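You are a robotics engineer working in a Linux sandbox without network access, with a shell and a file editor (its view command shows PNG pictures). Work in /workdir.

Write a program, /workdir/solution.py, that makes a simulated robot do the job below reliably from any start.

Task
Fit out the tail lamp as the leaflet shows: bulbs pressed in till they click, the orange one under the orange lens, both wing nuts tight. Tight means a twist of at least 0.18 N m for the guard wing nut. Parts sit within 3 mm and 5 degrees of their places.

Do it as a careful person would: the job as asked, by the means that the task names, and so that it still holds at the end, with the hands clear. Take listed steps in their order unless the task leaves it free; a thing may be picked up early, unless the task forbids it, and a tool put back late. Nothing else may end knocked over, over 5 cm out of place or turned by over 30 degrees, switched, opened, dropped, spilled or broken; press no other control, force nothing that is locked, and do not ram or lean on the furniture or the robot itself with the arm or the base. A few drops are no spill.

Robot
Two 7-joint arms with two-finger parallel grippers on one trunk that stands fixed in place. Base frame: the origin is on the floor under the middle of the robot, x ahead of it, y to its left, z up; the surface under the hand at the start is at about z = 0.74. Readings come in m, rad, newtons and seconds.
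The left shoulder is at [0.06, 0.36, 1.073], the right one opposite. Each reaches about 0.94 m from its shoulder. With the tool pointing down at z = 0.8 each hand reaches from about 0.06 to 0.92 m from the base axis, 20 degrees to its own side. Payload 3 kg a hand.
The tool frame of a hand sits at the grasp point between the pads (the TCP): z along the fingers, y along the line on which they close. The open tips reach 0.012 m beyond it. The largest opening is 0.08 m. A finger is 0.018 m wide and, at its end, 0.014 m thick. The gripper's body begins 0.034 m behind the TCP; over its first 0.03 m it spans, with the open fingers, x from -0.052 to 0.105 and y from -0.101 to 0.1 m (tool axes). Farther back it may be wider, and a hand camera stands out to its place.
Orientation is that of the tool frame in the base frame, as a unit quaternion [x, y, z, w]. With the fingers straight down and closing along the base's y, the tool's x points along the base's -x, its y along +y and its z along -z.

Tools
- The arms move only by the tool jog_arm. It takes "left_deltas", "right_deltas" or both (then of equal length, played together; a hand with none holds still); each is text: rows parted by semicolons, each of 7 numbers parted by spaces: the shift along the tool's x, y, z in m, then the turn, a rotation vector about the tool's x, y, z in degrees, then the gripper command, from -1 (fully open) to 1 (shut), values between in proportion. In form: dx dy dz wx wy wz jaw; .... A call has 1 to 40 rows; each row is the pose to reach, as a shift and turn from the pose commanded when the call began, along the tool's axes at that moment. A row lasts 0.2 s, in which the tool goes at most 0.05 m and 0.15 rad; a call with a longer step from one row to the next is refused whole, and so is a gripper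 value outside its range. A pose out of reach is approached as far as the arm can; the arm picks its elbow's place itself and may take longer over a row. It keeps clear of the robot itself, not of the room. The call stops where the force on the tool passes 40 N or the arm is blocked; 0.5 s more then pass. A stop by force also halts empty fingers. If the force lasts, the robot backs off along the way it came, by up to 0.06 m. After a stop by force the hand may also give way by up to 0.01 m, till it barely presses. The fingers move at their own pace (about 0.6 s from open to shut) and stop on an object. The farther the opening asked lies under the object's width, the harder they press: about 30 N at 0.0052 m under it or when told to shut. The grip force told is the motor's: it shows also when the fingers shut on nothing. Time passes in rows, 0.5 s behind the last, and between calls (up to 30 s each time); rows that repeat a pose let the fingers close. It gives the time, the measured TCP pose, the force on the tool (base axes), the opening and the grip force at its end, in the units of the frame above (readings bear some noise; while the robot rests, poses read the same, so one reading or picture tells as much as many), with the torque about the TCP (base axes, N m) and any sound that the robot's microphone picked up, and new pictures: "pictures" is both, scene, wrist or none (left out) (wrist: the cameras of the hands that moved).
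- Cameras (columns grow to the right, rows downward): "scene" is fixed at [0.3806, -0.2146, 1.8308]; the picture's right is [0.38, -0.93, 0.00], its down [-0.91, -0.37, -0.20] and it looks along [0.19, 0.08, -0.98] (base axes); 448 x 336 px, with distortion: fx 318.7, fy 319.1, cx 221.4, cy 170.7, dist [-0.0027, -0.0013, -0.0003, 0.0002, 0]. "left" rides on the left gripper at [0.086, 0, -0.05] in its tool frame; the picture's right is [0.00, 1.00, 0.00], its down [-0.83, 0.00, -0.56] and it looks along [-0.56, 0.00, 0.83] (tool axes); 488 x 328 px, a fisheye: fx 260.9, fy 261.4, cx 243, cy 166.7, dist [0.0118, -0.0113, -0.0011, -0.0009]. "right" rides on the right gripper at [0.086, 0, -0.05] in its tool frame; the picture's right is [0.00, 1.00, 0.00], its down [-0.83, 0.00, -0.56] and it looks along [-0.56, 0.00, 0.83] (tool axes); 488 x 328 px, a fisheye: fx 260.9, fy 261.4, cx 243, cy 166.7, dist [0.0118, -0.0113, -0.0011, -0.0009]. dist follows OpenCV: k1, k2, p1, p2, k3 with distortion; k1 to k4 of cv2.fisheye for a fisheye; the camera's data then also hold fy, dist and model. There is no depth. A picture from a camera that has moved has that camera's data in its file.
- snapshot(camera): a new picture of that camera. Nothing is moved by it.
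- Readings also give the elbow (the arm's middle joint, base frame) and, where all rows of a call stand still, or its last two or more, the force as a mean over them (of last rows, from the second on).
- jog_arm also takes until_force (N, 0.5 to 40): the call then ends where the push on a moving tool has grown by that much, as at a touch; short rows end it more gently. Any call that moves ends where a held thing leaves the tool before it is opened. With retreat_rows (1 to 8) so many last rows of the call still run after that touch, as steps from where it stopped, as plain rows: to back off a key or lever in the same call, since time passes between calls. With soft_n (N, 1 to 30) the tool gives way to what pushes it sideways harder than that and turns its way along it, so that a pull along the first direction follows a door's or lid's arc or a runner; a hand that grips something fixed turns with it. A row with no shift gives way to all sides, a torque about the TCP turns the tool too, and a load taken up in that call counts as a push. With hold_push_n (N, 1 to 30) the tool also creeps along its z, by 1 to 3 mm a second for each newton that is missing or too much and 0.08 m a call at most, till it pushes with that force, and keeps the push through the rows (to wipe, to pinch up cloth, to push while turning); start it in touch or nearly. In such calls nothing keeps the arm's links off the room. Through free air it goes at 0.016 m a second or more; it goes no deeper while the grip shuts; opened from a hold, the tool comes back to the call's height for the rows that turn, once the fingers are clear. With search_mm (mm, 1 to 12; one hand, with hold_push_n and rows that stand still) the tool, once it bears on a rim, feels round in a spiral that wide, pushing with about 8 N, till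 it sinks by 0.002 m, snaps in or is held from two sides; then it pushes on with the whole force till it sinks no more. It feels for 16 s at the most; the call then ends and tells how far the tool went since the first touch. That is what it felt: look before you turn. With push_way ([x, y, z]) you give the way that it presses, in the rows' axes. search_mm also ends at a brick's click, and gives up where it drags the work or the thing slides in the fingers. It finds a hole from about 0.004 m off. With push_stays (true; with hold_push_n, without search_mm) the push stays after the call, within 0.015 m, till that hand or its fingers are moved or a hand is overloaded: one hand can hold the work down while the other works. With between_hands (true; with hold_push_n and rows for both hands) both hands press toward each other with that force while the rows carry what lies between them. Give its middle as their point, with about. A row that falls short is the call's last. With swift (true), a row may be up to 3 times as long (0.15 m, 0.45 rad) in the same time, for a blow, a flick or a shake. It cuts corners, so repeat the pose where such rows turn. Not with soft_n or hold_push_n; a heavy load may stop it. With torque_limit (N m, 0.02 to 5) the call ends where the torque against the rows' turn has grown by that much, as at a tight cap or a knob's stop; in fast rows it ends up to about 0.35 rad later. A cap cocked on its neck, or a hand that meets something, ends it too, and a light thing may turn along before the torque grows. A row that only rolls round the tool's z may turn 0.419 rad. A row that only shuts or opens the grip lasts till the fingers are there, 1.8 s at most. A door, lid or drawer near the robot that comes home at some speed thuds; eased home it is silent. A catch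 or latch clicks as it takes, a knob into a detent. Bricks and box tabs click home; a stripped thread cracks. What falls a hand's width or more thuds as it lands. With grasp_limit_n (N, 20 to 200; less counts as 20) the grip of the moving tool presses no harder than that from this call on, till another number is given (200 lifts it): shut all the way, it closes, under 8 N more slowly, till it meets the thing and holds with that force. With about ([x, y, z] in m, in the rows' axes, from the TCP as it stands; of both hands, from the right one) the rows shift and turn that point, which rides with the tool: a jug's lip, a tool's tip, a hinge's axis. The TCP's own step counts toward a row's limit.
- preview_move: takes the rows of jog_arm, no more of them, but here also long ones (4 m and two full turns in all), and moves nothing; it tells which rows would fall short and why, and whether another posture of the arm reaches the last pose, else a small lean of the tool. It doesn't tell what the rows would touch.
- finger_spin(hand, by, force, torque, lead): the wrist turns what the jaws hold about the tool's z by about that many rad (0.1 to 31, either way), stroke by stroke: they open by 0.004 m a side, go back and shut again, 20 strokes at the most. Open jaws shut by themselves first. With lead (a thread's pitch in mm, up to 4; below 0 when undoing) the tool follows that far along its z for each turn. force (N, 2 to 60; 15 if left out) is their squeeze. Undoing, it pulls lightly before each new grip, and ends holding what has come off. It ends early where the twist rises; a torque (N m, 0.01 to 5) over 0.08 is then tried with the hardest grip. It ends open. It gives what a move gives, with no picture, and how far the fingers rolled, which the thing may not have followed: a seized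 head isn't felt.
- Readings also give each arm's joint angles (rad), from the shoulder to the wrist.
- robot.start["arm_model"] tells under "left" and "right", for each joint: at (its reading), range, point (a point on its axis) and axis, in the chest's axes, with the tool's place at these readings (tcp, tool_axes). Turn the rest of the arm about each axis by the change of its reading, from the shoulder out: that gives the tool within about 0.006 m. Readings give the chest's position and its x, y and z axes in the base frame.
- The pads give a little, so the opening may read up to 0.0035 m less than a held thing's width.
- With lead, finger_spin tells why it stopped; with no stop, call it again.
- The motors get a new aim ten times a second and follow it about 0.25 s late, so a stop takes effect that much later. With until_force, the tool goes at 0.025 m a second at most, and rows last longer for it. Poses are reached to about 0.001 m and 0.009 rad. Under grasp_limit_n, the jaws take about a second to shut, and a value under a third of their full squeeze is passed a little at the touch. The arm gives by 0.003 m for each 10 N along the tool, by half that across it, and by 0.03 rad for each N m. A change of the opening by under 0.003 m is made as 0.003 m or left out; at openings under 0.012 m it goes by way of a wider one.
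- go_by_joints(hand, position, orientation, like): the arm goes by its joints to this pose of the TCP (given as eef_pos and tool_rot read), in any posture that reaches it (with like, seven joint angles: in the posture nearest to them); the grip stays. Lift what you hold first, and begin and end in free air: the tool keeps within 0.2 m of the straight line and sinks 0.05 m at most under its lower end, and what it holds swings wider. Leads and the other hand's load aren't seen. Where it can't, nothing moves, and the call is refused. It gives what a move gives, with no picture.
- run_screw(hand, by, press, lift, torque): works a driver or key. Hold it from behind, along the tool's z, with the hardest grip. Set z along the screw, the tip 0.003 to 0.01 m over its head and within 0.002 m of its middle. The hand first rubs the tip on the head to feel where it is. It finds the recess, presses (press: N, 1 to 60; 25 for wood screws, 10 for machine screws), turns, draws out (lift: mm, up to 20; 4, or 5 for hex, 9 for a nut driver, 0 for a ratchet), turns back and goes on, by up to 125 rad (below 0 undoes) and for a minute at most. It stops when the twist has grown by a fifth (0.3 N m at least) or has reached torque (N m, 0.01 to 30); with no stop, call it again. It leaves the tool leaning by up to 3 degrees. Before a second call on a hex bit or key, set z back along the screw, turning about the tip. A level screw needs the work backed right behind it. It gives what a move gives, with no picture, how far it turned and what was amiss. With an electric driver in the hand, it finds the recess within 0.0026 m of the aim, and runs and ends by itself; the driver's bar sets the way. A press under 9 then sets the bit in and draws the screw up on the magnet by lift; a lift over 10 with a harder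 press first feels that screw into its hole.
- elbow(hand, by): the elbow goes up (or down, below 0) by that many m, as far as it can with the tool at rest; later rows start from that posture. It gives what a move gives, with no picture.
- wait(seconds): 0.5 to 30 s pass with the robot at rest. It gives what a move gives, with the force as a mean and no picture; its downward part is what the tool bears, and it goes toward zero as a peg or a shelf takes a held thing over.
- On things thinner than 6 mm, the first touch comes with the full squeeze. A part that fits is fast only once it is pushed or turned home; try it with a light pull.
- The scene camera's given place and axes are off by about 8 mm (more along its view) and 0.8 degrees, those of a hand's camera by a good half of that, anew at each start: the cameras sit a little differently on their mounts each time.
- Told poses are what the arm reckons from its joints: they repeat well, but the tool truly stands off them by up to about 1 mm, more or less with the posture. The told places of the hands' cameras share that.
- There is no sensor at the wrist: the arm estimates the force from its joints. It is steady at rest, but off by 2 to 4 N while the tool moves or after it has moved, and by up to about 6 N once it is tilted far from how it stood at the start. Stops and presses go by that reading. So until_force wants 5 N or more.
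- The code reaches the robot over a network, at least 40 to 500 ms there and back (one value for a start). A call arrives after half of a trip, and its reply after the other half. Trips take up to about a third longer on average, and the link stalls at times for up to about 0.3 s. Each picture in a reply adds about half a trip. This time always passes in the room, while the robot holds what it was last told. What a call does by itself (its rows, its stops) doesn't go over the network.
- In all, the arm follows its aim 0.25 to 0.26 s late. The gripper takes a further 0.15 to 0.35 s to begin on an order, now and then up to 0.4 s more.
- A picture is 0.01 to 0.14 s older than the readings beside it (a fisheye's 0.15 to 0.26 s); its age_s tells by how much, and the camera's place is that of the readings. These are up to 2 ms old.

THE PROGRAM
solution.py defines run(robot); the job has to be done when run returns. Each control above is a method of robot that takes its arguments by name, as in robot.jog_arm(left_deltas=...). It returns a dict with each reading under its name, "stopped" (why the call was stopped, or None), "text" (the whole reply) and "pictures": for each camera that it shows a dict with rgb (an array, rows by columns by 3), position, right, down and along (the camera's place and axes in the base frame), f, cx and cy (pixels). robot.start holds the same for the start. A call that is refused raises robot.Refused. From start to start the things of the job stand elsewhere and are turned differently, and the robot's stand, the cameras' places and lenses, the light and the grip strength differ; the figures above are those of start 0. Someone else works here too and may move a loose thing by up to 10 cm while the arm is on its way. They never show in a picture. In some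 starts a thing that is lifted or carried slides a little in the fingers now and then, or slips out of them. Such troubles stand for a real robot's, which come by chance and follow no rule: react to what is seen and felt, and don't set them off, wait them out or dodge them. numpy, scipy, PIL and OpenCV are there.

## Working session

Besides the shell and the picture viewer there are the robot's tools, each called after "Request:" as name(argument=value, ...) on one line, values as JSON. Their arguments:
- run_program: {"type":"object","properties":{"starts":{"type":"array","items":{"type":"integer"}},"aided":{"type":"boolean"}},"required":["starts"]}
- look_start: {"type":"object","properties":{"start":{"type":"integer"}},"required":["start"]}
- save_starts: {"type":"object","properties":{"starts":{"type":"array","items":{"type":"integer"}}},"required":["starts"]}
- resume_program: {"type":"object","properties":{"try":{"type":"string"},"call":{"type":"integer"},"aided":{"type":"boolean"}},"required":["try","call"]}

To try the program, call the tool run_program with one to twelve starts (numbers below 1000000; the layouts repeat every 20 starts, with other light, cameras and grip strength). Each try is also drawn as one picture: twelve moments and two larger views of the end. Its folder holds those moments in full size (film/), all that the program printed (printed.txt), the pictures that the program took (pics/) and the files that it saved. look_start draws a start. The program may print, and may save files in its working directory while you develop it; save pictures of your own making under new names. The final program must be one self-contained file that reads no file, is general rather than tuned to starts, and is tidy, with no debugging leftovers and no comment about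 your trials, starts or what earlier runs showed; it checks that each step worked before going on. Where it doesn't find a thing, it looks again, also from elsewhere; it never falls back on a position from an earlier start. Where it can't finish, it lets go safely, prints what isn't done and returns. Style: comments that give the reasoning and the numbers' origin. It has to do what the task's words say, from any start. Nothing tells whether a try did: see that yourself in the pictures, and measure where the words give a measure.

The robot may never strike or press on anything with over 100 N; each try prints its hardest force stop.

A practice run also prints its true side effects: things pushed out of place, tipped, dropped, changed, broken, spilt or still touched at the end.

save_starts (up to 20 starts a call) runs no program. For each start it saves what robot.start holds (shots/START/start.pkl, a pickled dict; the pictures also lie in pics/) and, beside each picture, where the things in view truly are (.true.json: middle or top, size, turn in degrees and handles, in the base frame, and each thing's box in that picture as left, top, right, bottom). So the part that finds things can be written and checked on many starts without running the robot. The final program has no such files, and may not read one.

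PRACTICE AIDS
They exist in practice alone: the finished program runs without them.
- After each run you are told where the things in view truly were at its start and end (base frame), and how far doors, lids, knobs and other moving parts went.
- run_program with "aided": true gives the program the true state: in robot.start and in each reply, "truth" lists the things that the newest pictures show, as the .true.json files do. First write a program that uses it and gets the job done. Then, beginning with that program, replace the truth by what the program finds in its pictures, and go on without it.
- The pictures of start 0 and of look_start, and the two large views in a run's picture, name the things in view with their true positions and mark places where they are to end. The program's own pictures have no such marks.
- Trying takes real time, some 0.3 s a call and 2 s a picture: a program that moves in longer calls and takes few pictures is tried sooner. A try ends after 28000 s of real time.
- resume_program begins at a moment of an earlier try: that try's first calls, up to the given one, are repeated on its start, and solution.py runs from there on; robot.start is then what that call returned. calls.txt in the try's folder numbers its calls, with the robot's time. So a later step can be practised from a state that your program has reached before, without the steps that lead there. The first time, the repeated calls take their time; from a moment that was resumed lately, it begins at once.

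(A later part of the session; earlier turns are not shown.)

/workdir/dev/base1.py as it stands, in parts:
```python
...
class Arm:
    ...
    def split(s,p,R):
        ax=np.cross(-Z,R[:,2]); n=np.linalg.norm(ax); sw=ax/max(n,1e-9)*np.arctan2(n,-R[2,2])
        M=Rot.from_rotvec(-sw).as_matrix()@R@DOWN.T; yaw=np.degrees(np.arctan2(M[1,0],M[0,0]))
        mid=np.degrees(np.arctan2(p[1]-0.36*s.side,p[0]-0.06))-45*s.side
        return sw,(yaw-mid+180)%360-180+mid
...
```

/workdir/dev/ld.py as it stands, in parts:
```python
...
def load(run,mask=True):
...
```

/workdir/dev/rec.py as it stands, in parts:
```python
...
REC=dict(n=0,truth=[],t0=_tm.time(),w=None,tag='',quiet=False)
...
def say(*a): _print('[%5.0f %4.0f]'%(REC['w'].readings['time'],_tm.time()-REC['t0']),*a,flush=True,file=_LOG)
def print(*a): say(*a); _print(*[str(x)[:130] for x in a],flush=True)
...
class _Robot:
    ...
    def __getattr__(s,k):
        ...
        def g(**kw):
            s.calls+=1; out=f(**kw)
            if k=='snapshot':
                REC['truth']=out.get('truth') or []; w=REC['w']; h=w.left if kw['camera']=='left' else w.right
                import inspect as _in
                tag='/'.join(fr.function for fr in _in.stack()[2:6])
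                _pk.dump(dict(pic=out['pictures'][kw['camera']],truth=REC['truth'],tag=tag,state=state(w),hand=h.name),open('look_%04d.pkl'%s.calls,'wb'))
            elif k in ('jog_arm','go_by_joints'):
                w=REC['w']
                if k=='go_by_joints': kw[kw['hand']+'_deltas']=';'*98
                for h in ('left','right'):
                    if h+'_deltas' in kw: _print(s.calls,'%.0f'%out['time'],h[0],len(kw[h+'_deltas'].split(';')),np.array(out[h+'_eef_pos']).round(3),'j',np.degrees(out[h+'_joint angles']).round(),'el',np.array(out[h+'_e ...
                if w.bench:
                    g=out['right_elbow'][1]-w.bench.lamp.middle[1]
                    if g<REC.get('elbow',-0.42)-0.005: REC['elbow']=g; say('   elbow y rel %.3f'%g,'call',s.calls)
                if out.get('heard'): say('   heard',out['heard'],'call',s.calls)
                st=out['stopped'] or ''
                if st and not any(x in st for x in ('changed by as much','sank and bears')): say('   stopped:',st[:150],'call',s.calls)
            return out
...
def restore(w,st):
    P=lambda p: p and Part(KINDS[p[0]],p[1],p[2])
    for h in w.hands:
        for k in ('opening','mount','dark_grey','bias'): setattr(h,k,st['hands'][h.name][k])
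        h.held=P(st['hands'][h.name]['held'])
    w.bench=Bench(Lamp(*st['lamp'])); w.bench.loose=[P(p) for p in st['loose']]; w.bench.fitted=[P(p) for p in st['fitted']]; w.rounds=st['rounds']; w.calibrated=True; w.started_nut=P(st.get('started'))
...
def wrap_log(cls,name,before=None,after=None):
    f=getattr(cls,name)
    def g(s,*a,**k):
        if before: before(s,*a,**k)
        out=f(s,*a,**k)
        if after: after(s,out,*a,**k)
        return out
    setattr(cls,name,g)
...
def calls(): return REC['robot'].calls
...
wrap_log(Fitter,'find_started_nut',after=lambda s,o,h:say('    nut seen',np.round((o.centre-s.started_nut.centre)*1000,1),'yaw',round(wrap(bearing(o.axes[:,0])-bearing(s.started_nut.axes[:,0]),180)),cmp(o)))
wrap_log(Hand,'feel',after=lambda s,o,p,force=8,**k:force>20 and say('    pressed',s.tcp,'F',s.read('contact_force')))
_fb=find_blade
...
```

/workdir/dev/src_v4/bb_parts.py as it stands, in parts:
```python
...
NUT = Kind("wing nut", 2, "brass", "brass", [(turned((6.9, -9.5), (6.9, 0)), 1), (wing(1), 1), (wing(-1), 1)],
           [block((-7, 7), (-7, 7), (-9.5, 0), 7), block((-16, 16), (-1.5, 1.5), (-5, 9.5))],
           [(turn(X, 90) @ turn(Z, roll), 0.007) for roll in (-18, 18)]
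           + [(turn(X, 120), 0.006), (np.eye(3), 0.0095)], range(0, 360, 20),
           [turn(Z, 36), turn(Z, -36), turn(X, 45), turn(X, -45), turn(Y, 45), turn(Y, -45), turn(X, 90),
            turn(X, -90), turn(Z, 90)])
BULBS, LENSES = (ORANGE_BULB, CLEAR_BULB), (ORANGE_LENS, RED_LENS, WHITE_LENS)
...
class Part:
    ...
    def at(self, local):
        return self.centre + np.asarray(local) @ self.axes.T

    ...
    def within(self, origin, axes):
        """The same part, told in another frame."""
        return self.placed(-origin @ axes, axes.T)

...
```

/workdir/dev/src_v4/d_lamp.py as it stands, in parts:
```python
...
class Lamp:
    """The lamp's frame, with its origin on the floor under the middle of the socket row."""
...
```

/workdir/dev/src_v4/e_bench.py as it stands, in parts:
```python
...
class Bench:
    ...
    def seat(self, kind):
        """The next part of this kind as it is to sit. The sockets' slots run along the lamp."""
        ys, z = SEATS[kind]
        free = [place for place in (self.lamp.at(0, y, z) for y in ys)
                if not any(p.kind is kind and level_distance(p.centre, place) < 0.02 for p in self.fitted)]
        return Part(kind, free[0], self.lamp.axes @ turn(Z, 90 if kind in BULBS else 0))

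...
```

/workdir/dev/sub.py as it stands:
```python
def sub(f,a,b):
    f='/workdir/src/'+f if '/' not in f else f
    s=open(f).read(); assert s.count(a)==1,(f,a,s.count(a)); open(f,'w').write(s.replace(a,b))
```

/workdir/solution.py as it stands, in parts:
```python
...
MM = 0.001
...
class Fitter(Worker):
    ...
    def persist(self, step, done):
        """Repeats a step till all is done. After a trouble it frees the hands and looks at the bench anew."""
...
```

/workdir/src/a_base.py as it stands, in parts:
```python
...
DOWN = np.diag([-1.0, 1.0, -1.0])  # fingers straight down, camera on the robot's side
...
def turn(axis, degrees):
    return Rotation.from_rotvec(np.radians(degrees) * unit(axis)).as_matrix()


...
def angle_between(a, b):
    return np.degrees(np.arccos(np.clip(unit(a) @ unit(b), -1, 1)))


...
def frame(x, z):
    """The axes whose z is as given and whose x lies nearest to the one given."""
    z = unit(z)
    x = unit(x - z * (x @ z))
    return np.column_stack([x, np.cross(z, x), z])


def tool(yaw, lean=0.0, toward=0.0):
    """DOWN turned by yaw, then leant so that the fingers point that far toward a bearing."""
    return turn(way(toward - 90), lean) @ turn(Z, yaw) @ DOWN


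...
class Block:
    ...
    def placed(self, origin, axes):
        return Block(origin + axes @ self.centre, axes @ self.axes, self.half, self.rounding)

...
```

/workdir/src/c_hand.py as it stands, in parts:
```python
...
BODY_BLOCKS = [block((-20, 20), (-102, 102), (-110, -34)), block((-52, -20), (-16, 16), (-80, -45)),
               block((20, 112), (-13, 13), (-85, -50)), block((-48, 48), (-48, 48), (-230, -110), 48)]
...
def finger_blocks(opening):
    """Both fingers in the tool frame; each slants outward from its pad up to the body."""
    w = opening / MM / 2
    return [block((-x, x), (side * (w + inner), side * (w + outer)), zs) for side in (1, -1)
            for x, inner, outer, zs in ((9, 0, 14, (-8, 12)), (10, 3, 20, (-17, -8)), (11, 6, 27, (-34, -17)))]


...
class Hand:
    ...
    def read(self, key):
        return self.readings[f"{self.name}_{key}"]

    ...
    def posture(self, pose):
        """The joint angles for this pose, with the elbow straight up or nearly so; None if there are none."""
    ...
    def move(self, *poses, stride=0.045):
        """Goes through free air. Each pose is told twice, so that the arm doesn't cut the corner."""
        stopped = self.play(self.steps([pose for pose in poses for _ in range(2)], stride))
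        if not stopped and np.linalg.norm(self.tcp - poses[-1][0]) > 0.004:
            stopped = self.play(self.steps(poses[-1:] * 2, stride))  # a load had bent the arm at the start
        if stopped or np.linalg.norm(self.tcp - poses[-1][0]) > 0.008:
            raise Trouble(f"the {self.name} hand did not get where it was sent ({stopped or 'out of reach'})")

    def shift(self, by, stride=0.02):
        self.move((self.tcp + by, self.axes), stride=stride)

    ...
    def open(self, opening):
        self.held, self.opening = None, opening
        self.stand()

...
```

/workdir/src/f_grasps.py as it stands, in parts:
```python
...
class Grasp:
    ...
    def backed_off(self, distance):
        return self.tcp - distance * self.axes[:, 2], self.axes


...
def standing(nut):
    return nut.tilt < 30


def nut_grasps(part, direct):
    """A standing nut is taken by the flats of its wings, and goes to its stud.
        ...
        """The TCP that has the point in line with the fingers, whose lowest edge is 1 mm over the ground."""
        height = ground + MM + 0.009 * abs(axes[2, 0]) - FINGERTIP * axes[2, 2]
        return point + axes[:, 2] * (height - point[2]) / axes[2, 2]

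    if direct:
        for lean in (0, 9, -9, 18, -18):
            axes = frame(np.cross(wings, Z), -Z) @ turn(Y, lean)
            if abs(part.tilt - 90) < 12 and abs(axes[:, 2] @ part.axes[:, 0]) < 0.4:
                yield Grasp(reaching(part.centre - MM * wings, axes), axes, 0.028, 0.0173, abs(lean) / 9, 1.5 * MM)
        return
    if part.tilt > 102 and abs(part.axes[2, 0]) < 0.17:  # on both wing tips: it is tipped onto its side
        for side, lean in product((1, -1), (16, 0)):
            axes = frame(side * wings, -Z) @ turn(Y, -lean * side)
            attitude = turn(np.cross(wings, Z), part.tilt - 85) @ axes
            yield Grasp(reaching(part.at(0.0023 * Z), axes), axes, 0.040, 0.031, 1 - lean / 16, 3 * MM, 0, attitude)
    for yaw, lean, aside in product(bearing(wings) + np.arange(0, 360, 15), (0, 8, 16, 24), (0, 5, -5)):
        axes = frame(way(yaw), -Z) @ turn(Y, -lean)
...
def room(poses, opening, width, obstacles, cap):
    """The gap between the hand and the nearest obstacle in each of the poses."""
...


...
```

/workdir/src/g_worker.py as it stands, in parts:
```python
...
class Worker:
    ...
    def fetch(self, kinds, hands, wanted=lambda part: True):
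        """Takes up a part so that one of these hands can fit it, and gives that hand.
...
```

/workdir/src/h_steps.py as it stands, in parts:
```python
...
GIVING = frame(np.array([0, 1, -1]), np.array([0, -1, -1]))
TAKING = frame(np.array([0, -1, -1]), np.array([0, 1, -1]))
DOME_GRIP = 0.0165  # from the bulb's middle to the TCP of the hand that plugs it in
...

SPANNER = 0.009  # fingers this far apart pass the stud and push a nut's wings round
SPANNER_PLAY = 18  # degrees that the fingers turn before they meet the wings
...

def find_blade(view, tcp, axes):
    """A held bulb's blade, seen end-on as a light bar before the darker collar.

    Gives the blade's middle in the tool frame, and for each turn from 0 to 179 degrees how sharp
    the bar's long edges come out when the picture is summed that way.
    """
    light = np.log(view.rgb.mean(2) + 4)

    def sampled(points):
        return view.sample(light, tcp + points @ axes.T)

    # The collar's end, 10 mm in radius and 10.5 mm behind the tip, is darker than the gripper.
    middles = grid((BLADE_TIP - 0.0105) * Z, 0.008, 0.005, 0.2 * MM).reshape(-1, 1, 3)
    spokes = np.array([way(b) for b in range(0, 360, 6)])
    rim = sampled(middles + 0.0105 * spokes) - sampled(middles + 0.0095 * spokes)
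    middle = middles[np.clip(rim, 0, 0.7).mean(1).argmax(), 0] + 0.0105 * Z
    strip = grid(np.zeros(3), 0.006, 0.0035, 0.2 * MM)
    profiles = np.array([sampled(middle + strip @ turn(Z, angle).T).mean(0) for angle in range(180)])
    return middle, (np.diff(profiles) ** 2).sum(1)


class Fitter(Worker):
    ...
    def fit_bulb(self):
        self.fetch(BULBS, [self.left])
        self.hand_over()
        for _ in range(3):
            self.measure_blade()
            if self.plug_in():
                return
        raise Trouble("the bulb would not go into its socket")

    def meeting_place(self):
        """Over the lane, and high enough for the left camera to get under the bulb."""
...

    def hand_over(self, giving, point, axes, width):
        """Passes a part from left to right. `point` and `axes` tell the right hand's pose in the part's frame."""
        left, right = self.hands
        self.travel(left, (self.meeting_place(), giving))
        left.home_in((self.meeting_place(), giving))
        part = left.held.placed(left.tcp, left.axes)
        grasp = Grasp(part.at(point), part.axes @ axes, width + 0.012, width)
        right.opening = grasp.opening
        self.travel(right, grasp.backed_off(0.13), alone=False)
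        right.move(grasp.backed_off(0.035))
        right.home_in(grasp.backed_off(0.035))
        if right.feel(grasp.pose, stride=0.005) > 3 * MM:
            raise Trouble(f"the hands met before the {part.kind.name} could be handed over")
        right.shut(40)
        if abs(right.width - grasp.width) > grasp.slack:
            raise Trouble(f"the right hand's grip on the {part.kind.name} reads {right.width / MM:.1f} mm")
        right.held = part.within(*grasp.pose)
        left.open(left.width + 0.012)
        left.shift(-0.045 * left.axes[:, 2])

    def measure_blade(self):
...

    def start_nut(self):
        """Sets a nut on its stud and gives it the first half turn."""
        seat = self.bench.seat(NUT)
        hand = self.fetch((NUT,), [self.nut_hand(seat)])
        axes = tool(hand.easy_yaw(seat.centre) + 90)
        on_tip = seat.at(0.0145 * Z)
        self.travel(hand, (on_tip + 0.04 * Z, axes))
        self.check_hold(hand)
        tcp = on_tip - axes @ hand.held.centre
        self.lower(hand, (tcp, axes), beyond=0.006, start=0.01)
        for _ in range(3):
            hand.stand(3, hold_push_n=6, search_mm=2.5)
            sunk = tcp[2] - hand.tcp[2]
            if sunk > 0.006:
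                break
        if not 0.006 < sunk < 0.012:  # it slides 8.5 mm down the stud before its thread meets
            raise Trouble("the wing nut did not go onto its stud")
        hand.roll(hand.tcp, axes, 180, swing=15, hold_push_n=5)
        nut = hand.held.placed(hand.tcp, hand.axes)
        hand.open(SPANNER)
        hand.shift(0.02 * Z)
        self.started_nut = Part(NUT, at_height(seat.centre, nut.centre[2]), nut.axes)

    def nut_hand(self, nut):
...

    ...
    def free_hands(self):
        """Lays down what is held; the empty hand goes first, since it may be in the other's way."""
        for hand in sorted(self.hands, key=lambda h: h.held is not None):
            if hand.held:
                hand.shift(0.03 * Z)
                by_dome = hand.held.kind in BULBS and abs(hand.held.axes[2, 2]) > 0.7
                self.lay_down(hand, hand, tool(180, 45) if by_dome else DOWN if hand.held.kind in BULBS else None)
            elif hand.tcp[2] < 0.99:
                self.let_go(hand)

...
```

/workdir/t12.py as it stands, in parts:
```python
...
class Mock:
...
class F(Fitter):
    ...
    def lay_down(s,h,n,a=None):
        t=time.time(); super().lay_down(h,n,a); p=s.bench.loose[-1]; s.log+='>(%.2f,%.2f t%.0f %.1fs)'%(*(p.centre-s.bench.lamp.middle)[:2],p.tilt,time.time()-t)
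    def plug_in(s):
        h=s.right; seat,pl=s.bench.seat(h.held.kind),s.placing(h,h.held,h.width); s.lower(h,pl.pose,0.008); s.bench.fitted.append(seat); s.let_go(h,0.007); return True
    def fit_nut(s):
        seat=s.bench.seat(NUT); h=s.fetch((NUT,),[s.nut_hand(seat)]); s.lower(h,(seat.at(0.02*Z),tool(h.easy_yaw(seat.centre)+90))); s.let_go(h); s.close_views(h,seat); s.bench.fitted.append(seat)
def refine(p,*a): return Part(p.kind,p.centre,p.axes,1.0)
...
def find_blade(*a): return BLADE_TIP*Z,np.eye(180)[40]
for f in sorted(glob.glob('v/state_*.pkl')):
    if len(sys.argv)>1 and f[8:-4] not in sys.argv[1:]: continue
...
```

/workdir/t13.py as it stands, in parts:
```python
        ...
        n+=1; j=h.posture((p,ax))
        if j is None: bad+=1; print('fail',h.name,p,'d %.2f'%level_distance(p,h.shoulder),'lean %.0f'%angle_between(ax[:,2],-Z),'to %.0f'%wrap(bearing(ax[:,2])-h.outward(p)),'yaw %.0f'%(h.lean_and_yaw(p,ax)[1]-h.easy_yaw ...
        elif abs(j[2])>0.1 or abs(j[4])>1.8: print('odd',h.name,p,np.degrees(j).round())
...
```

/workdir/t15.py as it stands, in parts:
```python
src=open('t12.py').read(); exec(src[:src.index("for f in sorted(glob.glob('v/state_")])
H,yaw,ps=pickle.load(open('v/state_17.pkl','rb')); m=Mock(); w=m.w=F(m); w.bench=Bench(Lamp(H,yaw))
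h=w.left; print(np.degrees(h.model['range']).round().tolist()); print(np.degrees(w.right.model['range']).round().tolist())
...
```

```bash
cd /workdir && cat > /tmp/e.py <<'EOF'
exec(open('dev/sub.py').read())
sub('h_steps.py','''    def hand_over(self, giving, point, axes, width):
        """Passes a part from left to right. `point` and `axes` tell the right hand's pose in the part's frame."""
''','''    def hand_over(self, giving, grasp_of):
        """The left hand offers its part with these axes, and the right takes it by the grasp that suits it there."""
''')
sub('h_steps.py','''        grasp = Grasp(part.at(point), part.axes @ axes, width + 0.012, width)
''','''        grasp = grasp_of(part)
''')
sub('h_steps.py','''        left.shift(-0.045 * left.axes[:, 2])
''','''        back = left.tcp - 0.03 * giving[:, 2]
        left.move((back, giving), (back + 0.03 * grasp.axes[:, 2], giving), stride=0.015)
''')
sub('h_steps.py','''        self.hand_over()
''','''        self.hand_over(GIVING, by_dome)
''')
sub('h_steps.py','''SPANNER = 0.009''','''# Nor can a lying nut be taken from its wings' side. Its V is wider, since the grippers stand crosswise.
GIVING_NUT = frame(-X, turn(X, -60) @ -Z)

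SPANNER = 0.009''')
sub('h_steps.py','''def find_blade(''','''def by_dome(bulb):
    return Grasp(bulb.at(DOME_GRIP * Z), TAKING, 0.036, 0.019)


def by_tips(nut):
    """Across the wings, round the other hand's finger, and 30 degrees off the nut's axis to clear that hand."""
    away = nut.axes[:, 1] * np.sign(nut.axes[:, 1] @ GIVING_NUT[:, 2])
    axes = frame(away, -nut.axes[:, 2]) @ turn(Y, -30)
    return Grasp(nut.at(0.003 * Z) - 0.006 * axes[:, 2], axes, 0.042, 0.031)


def find_blade(''')
sub('h_steps.py','''                by_dome = hand.held.kind in BULBS and abs(hand.held.axes[2, 2]) > 0.7
                self.lay_down(hand, hand, tool(180, 45) if by_dome else''','''                end_on = hand.held.kind in BULBS and abs(hand.held.axes[2, 2]) > 0.7
                self.lay_down(hand, hand, tool(180, 45) if end_on else''')
sub('h_steps.py','''        seat = self.bench.seat(NUT)
        hand = self.fetch((NUT,), [self.nut_hand(seat)])
''','''        seat = self.bench.seat(NUT)
        hand = self.nut_hand(seat)
        if not any(part.kind is NUT and standing(part) for part in self.bench.loose):
            self.stand_nut_up(hand)
        self.fetch((NUT,), [hand], standing)
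''')
sub('h_steps.py','''    def start_nut(self):''','''    def stand_nut_up(self, next_hand):
        """The nut is set down 10 degrees off upright, which keeps the camera off the table."""
        self.fetch((NUT,), [self.left], lambda nut: not standing(nut))
        self.hand_over(GIVING_NUT, by_tips)
        self.lay_down(self.right, next_hand, DOWN @ turn(Y, -20))

    def start_nut(self):''')
sub('/workdir/t12.py','''        seat=s.bench.seat(NUT); h=s.fetch((NUT,),[s.nut_hand(seat)]);''','''        seat=s.bench.seat(NUT); s.stand_nut_up(s.nut_hand(seat)); h=s.fetch((NUT,),[s.nut_hand(seat)],standing);''')
sub('/workdir/t12.py','''    def plug_in(s):''','''    def hand_over(s,giving,f):
        s.right.robot.grip=0.031 if f is by_tips else 0.019; super().hand_over(giving,f)
    def plug_in(s):''')
EOF
python3 /tmp/e.py; cat > t17.py <<'EOF'
src=open('t12.py').read(); exec(src[:src.index("for f in sorted(glob.glob('v/state_")])
H,yaw,ps=pickle.load(open('v/state_17.pkl','rb')); m=Mock(); w=m.w=F(m); w.bench=Bench(Lamp(H,yaw))
M=w.meeting_place(); print(GIVING_NUT.round(2),np.degrees(w.left.posture((M,GIVING_NUT))).round())
for roll in (-18,18):
  nut=Part(NUT,np.array([0.5,0.2,0.747]),turn(X,90)@turn(Z,roll))
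  for g in nut_grasps(nut,True):
    held=nut.within(*g.pose); p=held.placed(M,GIVING_NUT); t=by_tips(p)
    L=lambda o:[b.placed(M,GIVING_NUT) for b in finger_blocks(o)+BODY_BLOCKS]
    body=[b.placed(M,GIVING_NUT) for b in BODY_BLOCKS]
    up=t.axes.T@p.axes[:,2]
    print(roll,'lean %.0f'%angle_between(g.axes[:,2],-Z),held.axes[:,2].round(2),'R lean %.0f'%angle_between(t.axes[:,2],-Z),np.degrees(w.right.posture(t.pose)).round(),np.degrees(w.right.posture(t.backed_off(0.13))).round(),'room %.1f %.1f body %.1f'%tuple(1000*room([t.pose],t.opening,t.width,o,0.05)[0] for o in (L(0.017),L(0.029),body)),'tilt at set-down %.0f'%angle_between(DOWN@turn(Y,-20)@up,Z))
EOF
python3 t17.py
```

```text
[[-1.    0.    0.  ]
 [ 0.    0.5  -0.87]
 [ 0.   -0.87 -0.5 ]] [ 27.  15.   0. 126.  89.  51. -43.]
-18 lean 0 [ 0. -1. -0.] R lean 59 [  29.   11.    0.  130.   98.   42. -123.] [  16.   -6.    0.  141.   83.   51. -115.] room 3.5 4.3 body 11.6 tilt at set-down 10
-18 lean 9 [ 0. -1. -0.] R lean 60 [  27.   12.    0.  129.   93.   47. -128.] [  13.   -2.    0.  138.   79.   57. -122.] room 5.2 5.6 body 14.7 tilt at set-down 10
-18 lean 18 [ 0. -1. -0.] R lean 60 [  25.   13.    0.  127.   87.   52. -133.] [  11.    1.    0.  133.   74.   62. -128.] room 6.5 6.5 body 18.2 tilt at set-down 10
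18 lean 0 [ 0. -1. -0.] R lean 59 [  23.   16.    0.  122.   77.   59. -142.] [  10.    8.    0.  123.   65.   71. -138.] room 3.5 4.3 body 11.6 tilt at set-down 10
18 lean 9 [-0. -1. -0.] R lean 60 [  24.   15.    0.  125.   82.   56. -137.] [  10.    5.    0.  128.   70.   67. -133.] room 5.2 5.6 body 14.7 tilt at set-down 10
18 lean 18 [-0. -1. -0.] R lean 60 [  25.   13.    0.  127.   87.   52. -133.] [  11.    1.    0.  133.   74.   62. -128.] room 6.5 6.5 body 18.2 tilt at set-down 10
```

```bash
cd /workdir && cut -c1-200 dev/e4.py | head -30; ls runs/024_start0/state_* | tr '\n' ' '; ls runs | tail -12; tail -3 runs/024_start0/calls.txt
```

```text
@guarded
def run(robot):
    w=Fitter(robot); R=w.right
    def go(p,axes,like=None):
        t=w.readings['time']
        like=like or [np.radians(R.outward(p)),0.3,0,2.0,0,0.7,float(np.radians(wrap(R.outward(p)-R.lean_and_yaw(p,axes)[1]*0)*0))]
        try:
            out=robot.go_by_joints(hand='right',position=[float(x) for x in p],orientation=Rotation.from_matrix(axes).as_quat().tolist(),like=[float(x) for x in like])
        except robot.Refused as e: say('REFUSED',p,str(e)); return
        w.readings.clear(); w.readings.update(out)
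        say('%.1fs'%(out['time']-t),p,'err',np.round((R.tcp-p)*1000,1),'%.2f'%np.degrees(Rotation.from_matrix(R.axes.T@axes).magnitude()),'j',np.degrees(R.read('joint angles')).round(),'like',np.degre
    say(np.degrees(R.read('joint angles')).round())
    go(R.tcp,R.axes)
    go(np.array([0.42,-0.44,1.0]),DOWN)
    go(np.array([0.493,-0.11,1.06]),TAKING)
    go(np.array([0.6,0.1,0.9]),tool(140))
    go(np.array([0.6,-0.4,0.9]),tool(-90))
    go(np.array([0.6,-0.4,0.9]),tool(-170))
    go(np.array([0.45,-0.35,0.9]),tool(0))
    go(np.array([0.45,-0.35,0.8]),tool(10))
    go(np.array([0.45,-0.34,0.8]),tool(10))
    go(np.array([0.40,-0.2,0.85]),tool(0,48,180))
    go(np.array([0.40,-0.2,0.85]),tool(-60,48,120))
    go(np.array([0.85,-0.1,0.88]),tool(20,30,20))
    go(np.array([0.95,-0.1,0.88]),tool(20,0,20))
    go(np.array([0.57,0.17,1.0]),DOWN)
    go(np.array([0.57,-0.1,0.9]),DOWN)
    go(np.array([0.45,-0.1,0.73]),DOWN) if 0 else 0
runs/024_start0/state_0023.pkl runs/024_start0/state_0076.pkl runs/024_start0/state_0112.pkl runs/024_start0/state_0167.pkl runs/024_start0/state_0225.pkl runs/024_start0/state_0249.pkl runs/024_start0/state_0272.pkl runs/024_start0/state_0294.pkl runs/024_start0/state_0331.pkl runs/024_start0/state_0355.pkl runs/024_start0/state_0381.pkl runs/024_start0/state_0409.pkl runs/024_start0/state_0434.pkl runs/024_start0/state_0478.pkl runs/024_start0/state_0639.pkl runs/024_start0/state_0708.pkl 022_start1
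022_start2
022_start4
022_start7
022_start9
023_start0
024_start0
024_start1
024_start12
024_start17
024_start5
024_start9
841 1412.2 s go_by_joints
842 1412.3 s snapshot
843 1415.1 s go_by_joints
```

```bash
cd /workdir && cat > dev/res.py <<'EOF'
# usage: python3 dev/res.py run statecall 'body' [offset]  -> solution.py that resumes there
import sys,pickle,subprocess,glob
run,n,body=sys.argv[1],int(sys.argv[2]),sys.argv[3]
f=glob.glob(f'runs/{run}/state_{n:04d}.pkl')
st=pickle.load(open(f[0],'rb')) if f else pickle.load(open(f'runs/{run}/look_{n:04d}.pkl','rb'))['state']
s0=int(run.split('start')[1]); S=pickle.load(open(f'shots/{s0%20}/start.pkl','rb'))
call=n-int(sys.argv[4]) if len(sys.argv)>4 else n
open('dev/_r.py','w').write(f'''
MOST_TROUBLES=3
@guarded
def run(robot):
    robot.start.setdefault('arm_model',_pk.loads({pickle.dumps(S['arm_model'])!r}))
    f=Fitter(robot); restore(f,_pk.loads({pickle.dumps(st)!r})); REC['robot'].calls={call}
    stage=lambda step,*kinds: f.persist(step,lambda: not any(map(f.unfitted,kinds)))
'''+''.join('    '+l+'\n' for l in body.split('\n'))+"    print('END',calls())\n")
subprocess.run(['dev/build.sh','dev/_r.py']); print('resume at',call)
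EOF
cat > /tmp/e.py <<'EOF'
exec(open('dev/sub.py').read())
sub('/workdir/dev/rec.py','''            s.calls+=1; out=f(**kw)
''','''            try: out=f(**kw)
            except s.Refused as e: say('   REFUSED',k,str(e)[:60],'after call',s.calls,'like' in kw and (np.degrees(REC['w'].readings[kw['hand']+'_joint angles']).round(),np.degrees(kw['like']).round())); raise
            s.calls+=1
''')
sub('/workdir/dev/rec.py','''wrap_log(Hand,'feel',after=lambda s,o,p,force=8,**k:force>20 and say('    pressed',s.tcp,'F',s.read('contact_force')))''','''wrap_log(Hand,'press',after=lambda s,o:say('    pressed',s.tcp,'F',s.read('contact_force')))
wrap_log(Fitter,'hand_over',before=lambda s,*a:say('  hand_over call',calls()))''')
sub('f_grasps.py','0.028, 0.0173, abs(lean) / 9, 1.5 * MM)','0.028, 0.0173, abs(abs(lean) - 9) / 12, 1.5 * MM)')
EOF
python3 /tmp/e.py; python3 dev/res.py 024_start0 478 'stage(f.fit_nut,NUT); f.stand_down()'
```

```text
1771 solution.py
resume at 478
```

Request:
resume_program(try="runs/024_start0", call=478, aided=true)

```text
start 0: the program ran to its end; ended at 1404 s after 372 calls; force stops 1, the hardest at 40 N; side effects: lamp nut0 is still touched; picture: runs/025_start0/film.png
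truly, at the start (base frame, m): lamp guard middle [0.82, -0.03, 0.771], turned -90.0 degrees; reflector bowl middle [0.64, -0.378, 0.763], turned 157.0 degrees; orange lens middle [0.703, -0.076, 0.767], turned -7.0 degrees; reflector bowl middle [0.543, -0.421, 0.761], turned -39.0 degrees; red lens middle [0.703, 0.155, 0.767], turned 168.0 degrees; reflector bowl middle [0.759, -0.262, 0.763], turned 90.0 degrees; red lens middle [0.715, -0.18, 0.767], turned -90.0 degrees; reflector bowl middle [0.764, -0.407, 0.763], turned 115.0 degrees; white lens middle [0.715, 0.02, 0.767], turned -90.0 degrees; orange bulb middle [0.624, 0.402, 0.75], turned 88.0 degrees; clear bulb middle [0.496, 0.086, 0.75], turned -85.0 degrees; clear bulb middle [0.557, 0.239, 0.762], turned -154.0 degrees; clear bulb middle [0.519, 0.232, 0.75], turned 114.0 degrees; guard wing nut middle [0.686, 0.269, 0.759], turned 113.0 degrees; guard wing nut middle [0.732, 0.249, 0.759], turned 8.0 degrees; tail lamp housing middle [0.599, -0.024, 0.782], turned -90.0 degrees
truly, at the end (base frame, m): lamp guard middle [0.601, -0.029, 0.815], turned -90.0 degrees; orange lens middle [0.601, 0.096, 0.801], turned 21.0 degrees; red lens middle [0.602, -0.072, 0.801], turned 146.0 degrees; red lens middle [0.601, 0.012, 0.801], turned -82.0 degrees; white lens middle [0.601, -0.155, 0.801], turned -90.0 degrees; guard wing nut middle [0.602, -0.206, 0.81], turned -76.0 degrees; guard wing nut middle [0.601, 0.146, 0.807], turned 13.0 degrees; tail lamp housing middle [0.597, -0.024, 0.782], turned -90.0 degrees; tail lamp job board middle [0.705, -0.03, 0.751], turned -90.0 degrees; tail lamp leaflet middle [0.985, -0.03, 0.873], turned -90.0 degrees
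Trouble: the wing nut did not go onto its stud.
Trouble: the fingers did not get down beside the nut's wings.
Trouble: the fingers did not get down beside the nut's wings.
CRASH Trouble("the fingers did not get down beside the nut's wings") ['run', '<lambda>', 'persist', 'fit_nut', 'tighten_nut']
```

```bash
cd /workdir; cut -c1-175 runs/025_start0/log.txt | sed 's/wing nut at//' | head -120
```

```text
[  778    0] == start_nut  call 478
[  789   11]   inspect left [' [0.7314 0.2501 0.7589] tilt 90 m0.91 roll 19 | err [-0.6  1.1 -0.1] true tilt 90 yaw 8.0', 'wing nut at [0.6856 0.2702 0.7589] tilt 9
[  789   12]   pick left wing nut call 484 tcp [0.7364 0.2507 0.765 ] lean 0 open 28 w 20 cost 5.7 feel 0
[  799   21]     shut left 0.0164 22.0 z 0.7646 F [1.5, 0.6, -0.7]
[  800   23]   lay_down left wing nut lean False call 490
[  809   35]     lowered left over -0.1 xy err [ 0.2 -0.6] at [0.4771 0.2465 0.7527]
[  817   44]   inspect left [' [0.4723 0.2469 0.747 ] tilt 90 m0.82 roll 21 | err [-0.7  0.9  0. ] true tilt 90 yaw -42.0']
[  817   44]   pick left wing nut call 502 tcp [0.4721 0.2484 0.7543] lean 9 open 28 w 17 cost 0.0 feel 0
[  833   56]     shut left 0.0168 21.4 z 0.7547 F [0.5, 1.1, 0.4]
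[  834   58]   hand_over call 512
[  848   80]     shut right 0.0308 30.1 z 0.9628 F [-3.6, -0.1, -1.9]
[  851   84]   lay_down right wing nut lean 20 call 521
[  861   95]     lowered right over -0.1 xy err [-0.1  0. ] at [ 0.4232 -0.0303  0.7591]
[  875  108]   inspect left [' [ 0.423  -0.0322  0.7495] tilt 0 m0.89 roll -0 | err [0.  0.8 0.5] true tilt 0 yaw 11.0']
[  875  108]   pick left wing nut call 534 tcp [ 0.423  -0.0322  0.7625] lean 0 open 16 w 3 cost 0.0 feel 0
[  886  116]     shut left 0.0024 29.9 z 0.7626 F [-0.1, 0.9, -0.5]
[  894  128]     hold moved [-3.4  0.2  4.5] 3.1 deg  [0.6062 0.1493 0.8438] tilt 3 m0.80 roll -3 | err [ 4.2  2.3 -4.2] true tilt 0 yaw -156.0
[  899  139]     lowered left over -4.1 xy err [ 0.  -0.3] at [0.6001 0.1462 0.8391]
[  905  193]     push {'hold_push_n': 6, 'search_mm': 2.5} tcp [0.6035 0.1476 0.8265] F [2.2, 1.7, 1.3] w 0.0024
[  905  193] Trouble: the wing nut did not go onto its stud.
[  905  193] RECOVER call 549
[  906  204]   lay_down left wing nut lean False call 550
[  919  222]     lowered left over 0.1 xy err [-0.3  0.1] at [0.4723 0.1746 0.7675]
[  942  244] survey missing [] call 577
[  942  244] == start_nut  call 577
[  950  251]   inspect left [' [0.4717 0.1757 0.7495] tilt 0 m0.88 roll -0 | err [-0.3  0.7  0.5] true tilt 0 yaw 104.0']
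[  950  251]   pick left wing nut call 582 tcp [0.4717 0.1757 0.7625] lean 0 open 16 w 3 cost 0.0 feel 0
[  960  260]     shut left 0.0024 30.5 z 0.7624 F [0.8, 1.3, 0.3]
[  965  268]     hold moved [-0.7  0.1  0.6] 1.1 deg  [0.604  0.1484 0.8483] tilt 1 m0.80 roll -1 | err [ 1.   1.4 -0.7] true tilt 0 yaw -157.0
[  973  283]     lowered left over 0.1 xy err [-0.2  0.2] at [0.6031 0.1477 0.8344]
[  978  330]     push {'hold_push_n': 6, 'search_mm': 2.5} tcp [0.5994 0.1475 0.8262] F [1.3, 1.4, 1.7] w 0.0024
[  984  376] == tighten_nut  call 601
[  991  383]     nut seen [-3.7 -0.5 -0.8] yaw -1  [0.5996 0.1473 0.8121] tilt 1 m0.81 roll -1 | err [ 0.6  0.3 -0.9] true tilt 0 yaw 24.0
[ 1002  406]       roll 198 z 0.8262 ff 0.5 w 0.0084 Tz -0.08
[ 1011  443]       roll 198 z 0.8250 ff 0.9 w 0.0084 Tz -0.06
[ 1019  468]       roll 198 z 0.8247 ff 1.2 w 0.0084 Tz -0.01
[ 1028  492]       roll 198 z 0.8247 ff 0.8 w 0.0084 Tz 0.03
[ 1036  518]       roll 198 z 0.8244 ff 0.4 w 0.0084 Tz 0.06
[ 1044  541]       roll 198 z 0.8231 ff 0.7 w 0.0084 Tz 0.15
[ 1053  571]       roll 198 z 0.8229 ff 0.4 w 0.0084 Tz -0.08
[ 1062  606]       roll 198 z 0.8226 ff 0.4 w 0.0084 Tz 0.02
[ 1069  621]       roll 33 z 0.8220 ff 1.7 w 0.0084 Tz -0.04
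[ 1070  633]       roll 33 z 0.8222 ff 1.4 w 0.0088 Tz 0.03
[ 1071  647]       roll 33 z 0.8220 ff 2.1 w 0.0088 Tz 0.07
[ 1072  668]       roll 33 z 0.8209 ff 3.2 w 0.0092 Tz -0.05
[ 1074  689]       roll 33 z 0.8223 ff 0.1 w 0.0084 Tz 0.06
[ 1075  706]       roll 33 z 0.8223 ff 0.9 w 0.0084 Tz -0.01
[ 1082  723]       roll 33 z 0.8215 ff 0.7 w 0.0084 Tz 0.19
[ 1083  734]       roll 33 z 0.8216 ff 1.6 w 0.0088 Tz 0.05
[ 1085  746]       roll 33 z 0.8212 ff 3.1 w 0.0092 Tz 0.04
[ 1086  764]       roll 33 z 0.8204 ff 3.4 w 0.0092 Tz 0.08
[ 1087  783]       roll 33 z 0.8222 ff 0.8 w 0.0084 Tz -0.05
[ 1088  796]       roll 33 z 0.8215 ff 1.0 w 0.0084 Tz 0.09
[ 1095  815]       roll 33 z 0.8209 ff 1.2 w 0.0084 Tz 0.28
[ 1097  824]       roll 33 z 0.8211 ff 1.7 w 0.0088 Tz 0.16
[ 1098  836]       roll 33 z 0.8208 ff 2.2 w 0.0088 Tz 0.02
[ 1099  858]       roll 33 z 0.8204 ff 1.9 w 0.0088 Tz -0.1
[ 1101  875]       roll 33 z 0.8208 ff 1.1 w 0.0088 Tz 0.0
[ 1102  889]       roll 33 z 0.8213 ff 1.9 w 0.0088 Tz -0.05
[ 1108  923] Trouble: the fingers did not get down beside the nut's wings.
[ 1108  923] RECOVER call 670
[ 1127  963] survey missing [('wing nut', 1)] call 688
[ 1127  963] == tighten_nut  call 688
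[ 1137  970]     nut seen [-3.6 -0.2 -0.2] yaw -3  [0.5997 0.1476 0.8072] tilt 1 m0.78 roll 0 | err [-0.3  0.6  0.2] true tilt 0 yaw -159.0
[ 1148  986]       roll 33 z 0.8202 ff 0.1 w 0.0096 Tz -0.1
[ 1150  997]       roll 33 z 0.8203 ff 1.0 w 0.0088 Tz 0.04
[ 1152 1018]       roll 33 z 0.8209 ff 0.4 w 0.01 Tz 0.05
[ 1154 1031]       roll 33 z 0.8207 ff 2.1 w 0.01 Tz 0.06
[ 1156 1047]       roll 33 z 0.8194 ff 0.6 w 0.0108 Tz 0.04
[ 1158 1062]       roll 33 z 0.8199 ff 17.9 w 0.0104 Tz 0.42
[ 1158 1062]     finish at z 0.8199 ff 17.9 w 0.0104 Tz 0.42
[ 1158 1085]    stopped: stopped in row 2 (left hand): the held thing left the tool; the commanded pose is now the measured one call 705
[ 1160 1085]       roll 4 z 0.8202 ff 0.1 w 0.012 Tz -0.04
[ 1160 1086]    stopped: stopped in row 1 (left hand): the held thing left the tool; the commanded pose is now the measured one call 706
[ 1162 1089]       roll 4 z 0.8202 ff 0.4 w 0.0096 Tz -0.01
[ 1166 1102] == start_nut  call 710
[ 1175 1110]   inspect left [' [0.6861 0.2699 0.7589] tilt 90 m0.87 roll -19 | err [ 0.1  0.9 -0.1] true tilt 90 yaw 113.0']
[ 1175 1111]   pick left wing nut call 716 tcp [0.6867 0.2703 0.765 ] lean 0 open 32 w 20 cost 7.0 feel 0
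[ 1189 1121]     shut left 0.0172 23.7 z 0.7652 F [-0.7, 1.8, -0.2]
[ 1190 1123]   lay_down left wing nut lean False call 724
[ 1198 1134]     lowered left over -0.2 xy err [-0.1  0.3] at [0.4742 0.2512 0.7532]
[ 1207 1143]   inspect left [' [0.4736 0.2526 0.7469] tilt 90 m0.87 roll -19 | err [-0.4  0.6 -0.1] true tilt 90 yaw 87.0']
[ 1207 1143]   pick left wing nut call 735 tcp [0.4726 0.2527 0.753 ] lean 0 open 28 w 17 cost 0.8 feel 0
[ 1219 1151]     shut left 0.0172 25.4 z 0.7527 F [0.7, 1.4, 1.2]
[ 1220 1154]   hand_over call 743
[ 1220 1154]    REFUSED go_by_joints it found no way there; nothing moved after call 743 (array([ 17.,  18.,  -2., 150.,   2.,  12., 100.]), array([ 30.,   9.,   0., 134.,  93
[ 1238 1185]     shut right 0.0308 29.7 z 0.9645 F [-2.2, 0.9, -1.9]
[ 1242 1188]   lay_down right wing nut lean 20 call 754
[ 1250 1198]     lowered right over 0.2 xy err [-0.1  0.1] at [ 0.4232 -0.0303  0.7591]
[ 1259 1206]   inspect right [' [ 0.4232 -0.0304  0.7495] tilt 0 m0.80 roll 0 | err [0.2 1.6 0.5] true tilt 0 yaw 9.0']
[ 1259 1206]   pick right wing nut call 764 tcp [ 0.4232 -0.0304  0.7625] lean 0 open 16 w 3 cost 0.0 feel 0
[ 1267 1213]     shut right 0.0024 29.6 z 0.7628 F [-1.3, -0.2, 0.0]
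[ 1276 1225]     hold moved [ 0.1  0.1 -1.8] 6.4 deg  [ 0.6019 -0.2059  0.8501] tilt 6 m0.75 roll 6 | err [0.9 0.1 2.1] true tilt 0 yaw 151.0
[ 1284 1242]     lowered right over -5.6 xy err [0.3 0.4] at [ 0.6031 -0.2064  0.833 ]
[ 1294 1324]     push {'hold_push_n': 6, 'search_mm': 2.5} tcp [ 0.6023 -0.2062  0.8265] F [-2.0, 0.6, 1.0] w 0.0024
[ 1300 1364] == tighten_nut  call 785
[ 1306 1370]     nut seen [-1.2  1.3 -0.6] yaw 0  [ 0.6014 -0.2049  0.8137] tilt 0 m0.75 roll -0 | err [0.4 1.1 0.7] true tilt 0 yaw -29.0
[ 1319 1394]       roll 198 z 0.8275 ff 1.4 w 0.0088 Tz 0.08
[ 1328 1419]       roll 198 z 0.8268 ff 2.0 w 0.0088 Tz 0.15
[ 1336 1450]       roll 198 z 0.8267 ff 3.0 w 0.0092 Tz 0.06
[ 1345 1486]       roll 198 z 0.8250 ff 0.0 w 0.0096 Tz 0.0
[ 1354 1513]       roll 198 z 0.8250 ff 0.1 w 0.0092 Tz 0.03
[ 1363 1538]       roll 198 z 0.8252 ff 5.3 w 0.0064 Tz 0.07
[ 1363 1538]     finish at z 0.8252 ff 5.3 w 0.0064 Tz 0.07
[ 1364 1546]       roll 4 z 0.8250 ff 4.5 w 0.0064 Tz 0.04
[ 1367 1565]       roll 4 z 0.8241 ff 0.3 w 0.008 Tz -0.08
[ 1368 1579]       roll 4 z 0.8252 ff 1.0 w 0.0084 Tz -0.06
[ 1370 1595]       roll 4 z 0.8252 ff 3.4 w 0.0092 Tz 0.14
[ 1370 1602]    stopped: stopped in row 1 (right hand): the held thing left the tool; the commanded pose is now the measured one call 824
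[ 1372 1611]       roll 4 z 0.8252 ff 3.8 w 0.0096 Tz 0.12
[ 1374 1626]       roll 4 z 0.8251 ff 4.1 w 0.0096 Tz 0.09
[ 1375 1644]    stopped: stopped in row 2 (right hand): the held thing left the tool; the commanded pose is now the measured one call 829
[ 1377 1644]       roll 4 z 0.8250 ff 3.2 w 0.0092 Tz 0.06
[ 1378 1658]    stopped: stopped in row 1 (right hand): the held thing left the tool; the commanded pose is now the measured one call 831
[ 1378 1658]       roll 4 z 0.8250 ff 2.8 w 0.0088 Tz 0.04
[ 1380 1677]       roll 4 z 0.8252 ff 0.0 w 0.0084 Tz 0.07
[ 1382 1680]       roll 4 z 0.8250 ff 0.1 w 0.0084 Tz 0.1
[ 1386 1695] == tighten_nut  call 838
[ 1394 1702]     nut seen [-1.1  1.3 -1.4] yaw -49  [ 0.6015 -0.2048  0.8105] tilt 1 m0.72 roll -1 | err [-0.5  1.2  0.5] true tilt 0 yaw -76.0
[ 1404 1716] Trouble: the fingers did not get down beside the nut's wings.
```

```bash
cd /workdir && for d in runs/00* runs/01[0-6]*; do echo "$d $(wc -l < $d/calls.txt) spin:$(grep -c finger_spin $d/calls.txt) $(wc -l < $d/printed.txt)"; done; cut -c1-160 runs/016*/printed.txt | tail -32
```

```text
runs/002_start1  spin: 
runs/003_start0 38 spin:0 44
runs/004_start0 70 spin:0 115
runs/005_start0 66 spin:0 49
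runs/006_start0 76 spin:0 46
runs/007_start0 107 spin:0 70
runs/008_start0 243 spin:0 59
runs/009_start0 302 spin:0 40
runs/010_start0 278 spin:0 77
runs/011_start0 273 spin:0 55
runs/012_start0 346 spin:0 69
runs/013_start0 404 spin:0 31
runs/014_start0 438 spin:0 35
runs/015_start0 469 spin:0 29
runs/016_start0 565 spin:0 72
78 786.0 [0.6041, 0.1468, 0.8208] 4.9 F [0.3, -0.1, -1.4] Tz 0.05 w 0.0084 0.1 None
108 788.2 [0.6024, 0.1473, 0.8204] -25.1 F [0.9, 1.0, -1.1] Tz 0.01 w 0.0088 0.0 None
138 790.4 [0.6031, 0.147, 0.8209] -54.7 F [0.6, 1.3, -1.3] Tz 0.07 w 0.0092 0.1 None
168 792.5 [0.6029, 0.147, 0.8205] -85.4 F [1.5, 1.5, 0.4] Tz -0.04 w 0.0124 0.1 None
198 794.9 [0.6031, 0.1473, 0.8201] -114.9 F [0.2, 1.4, -1.2] Tz 0.01 w 0.0096 0.1 None
('in', 11) 800.2 [0.6027, 0.1461, 0.8201] 82.8 F [1.1, 1.2, -0.1] Tz 0.14 w 0.0096 0.0 None
48 803.3 [0.6034, 0.1476, 0.8204] 35.7 F [0.3, -0.4, -0.5] Tz 0.37 w 0.012 16.2 None
   NUT [0.603, 0.147, 0.807] 63.0 0
0 804.8 [0.6035, 0.1477, 0.8206] 32.9 F [0.3, -0.4, 0.0] Tz 0.5 w 0.012 18.9 None
1 806.0 [0.6036, 0.1478, 0.8206] 29.8 F [0.2, -0.3, -0.1] Tz 0.52 w 0.012 18.7 None
   NUT [0.603, 0.147, 0.807] 58.0 0
2 807.5 [0.6036, 0.1478, 0.8207] 26.9 F [2.9, 0.3, -0.4] Tz 0.47 w 0.0124 19.5 None
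3 809.3 [0.6036, 0.1478, 0.8208] 23.5 F [3.2, 0.9, -0.7] Tz 0.46 w 0.0128 18.1 None
   NUT [0.603, 0.147, 0.807] 53.0 0
4 810.8 [0.6037, 0.1477, 0.8208] 21.0 F [3.9, 2.2, -0.6] Tz 0.45 w 0.0128 18.9 None
5 812.6 [0.6035, 0.1476, 0.8208] 18.1 F [3.6, 2.1, -0.1] Tz 0.65 w 0.0124 29.6 None
   NUT [0.603, 0.147, 0.807] 47.0 0
6 814.0 [0.6035, 0.1474, 0.8208] 14.5 F [3.2, 2.4, 1.8] Tz 0.5 w 0.0132 19.6 None
7 815.9 [0.6032, 0.1471, 0.8207] 12.0 F [3.1, 2.4, 2.8] Tz 0.61 w 0.0124 30.1 None
   NUT [0.603, 0.147, 0.807] 42.0 0
8 817.8 [0.6029, 0.1469, 0.8205] 8.4 F [2.5, -0.7, 2.1] Tz 0.68 w 0.0128 30.0 None
9 819.0 [0.603, 0.1469, 0.8205] 5.5 F [2.5, -0.6, 1.5] Tz 0.37 w 0.0136 19.9 None
   NUT [0.603, 0.147, 0.807] 37.0 0
10 821.0 [0.6033, 0.1471, 0.8205] 3.2 F [0.8, -3.6, 3.8] Tz 0.65 w 0.0128 29.2 None
11 822.7 [0.6037, 0.1474, 0.8206] -0.2 F [-0.1, -3.3, 4.2] Tz 0.74 w 0.0144 30.3 None
   NUT [0.603, 0.147, 0.807] 34.0 0
12 824.2 [0.6039, 0.1476, 0.8206] -2.3 F [2.0, -3.3, 3.1] Tz 1.04 w 0.0152 29.1 None
13 825.4 [0.604, 0.1478, 0.8205] -6.0 F [5.8, -4.0, 2.3] Tz 1.56 w 0.0168 29.8 None
   NUT [0.603, 0.147, 0.807] 34.0 0
14 826.9 [0.6044, 0.148, 0.8206] -8.6 F [8.0, -4.4, 2.6] Tz 1.68 w 0.0184 30.0 None
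15 828.6 [0.6034, 0.1498, 0.82] -15.1 F [7.1, 1.7, 2.7] Tz 0.25 w 0.0152 18.1 None
   NUT [0.596, 0.147, 0.807] 35.0 0bash: runs/002_start1/calls.txt: No such file or directory
grep: runs/002_start1/calls.txt: No such file or directory
bash: runs/002_start1/printed.txt: No such file or directory
```

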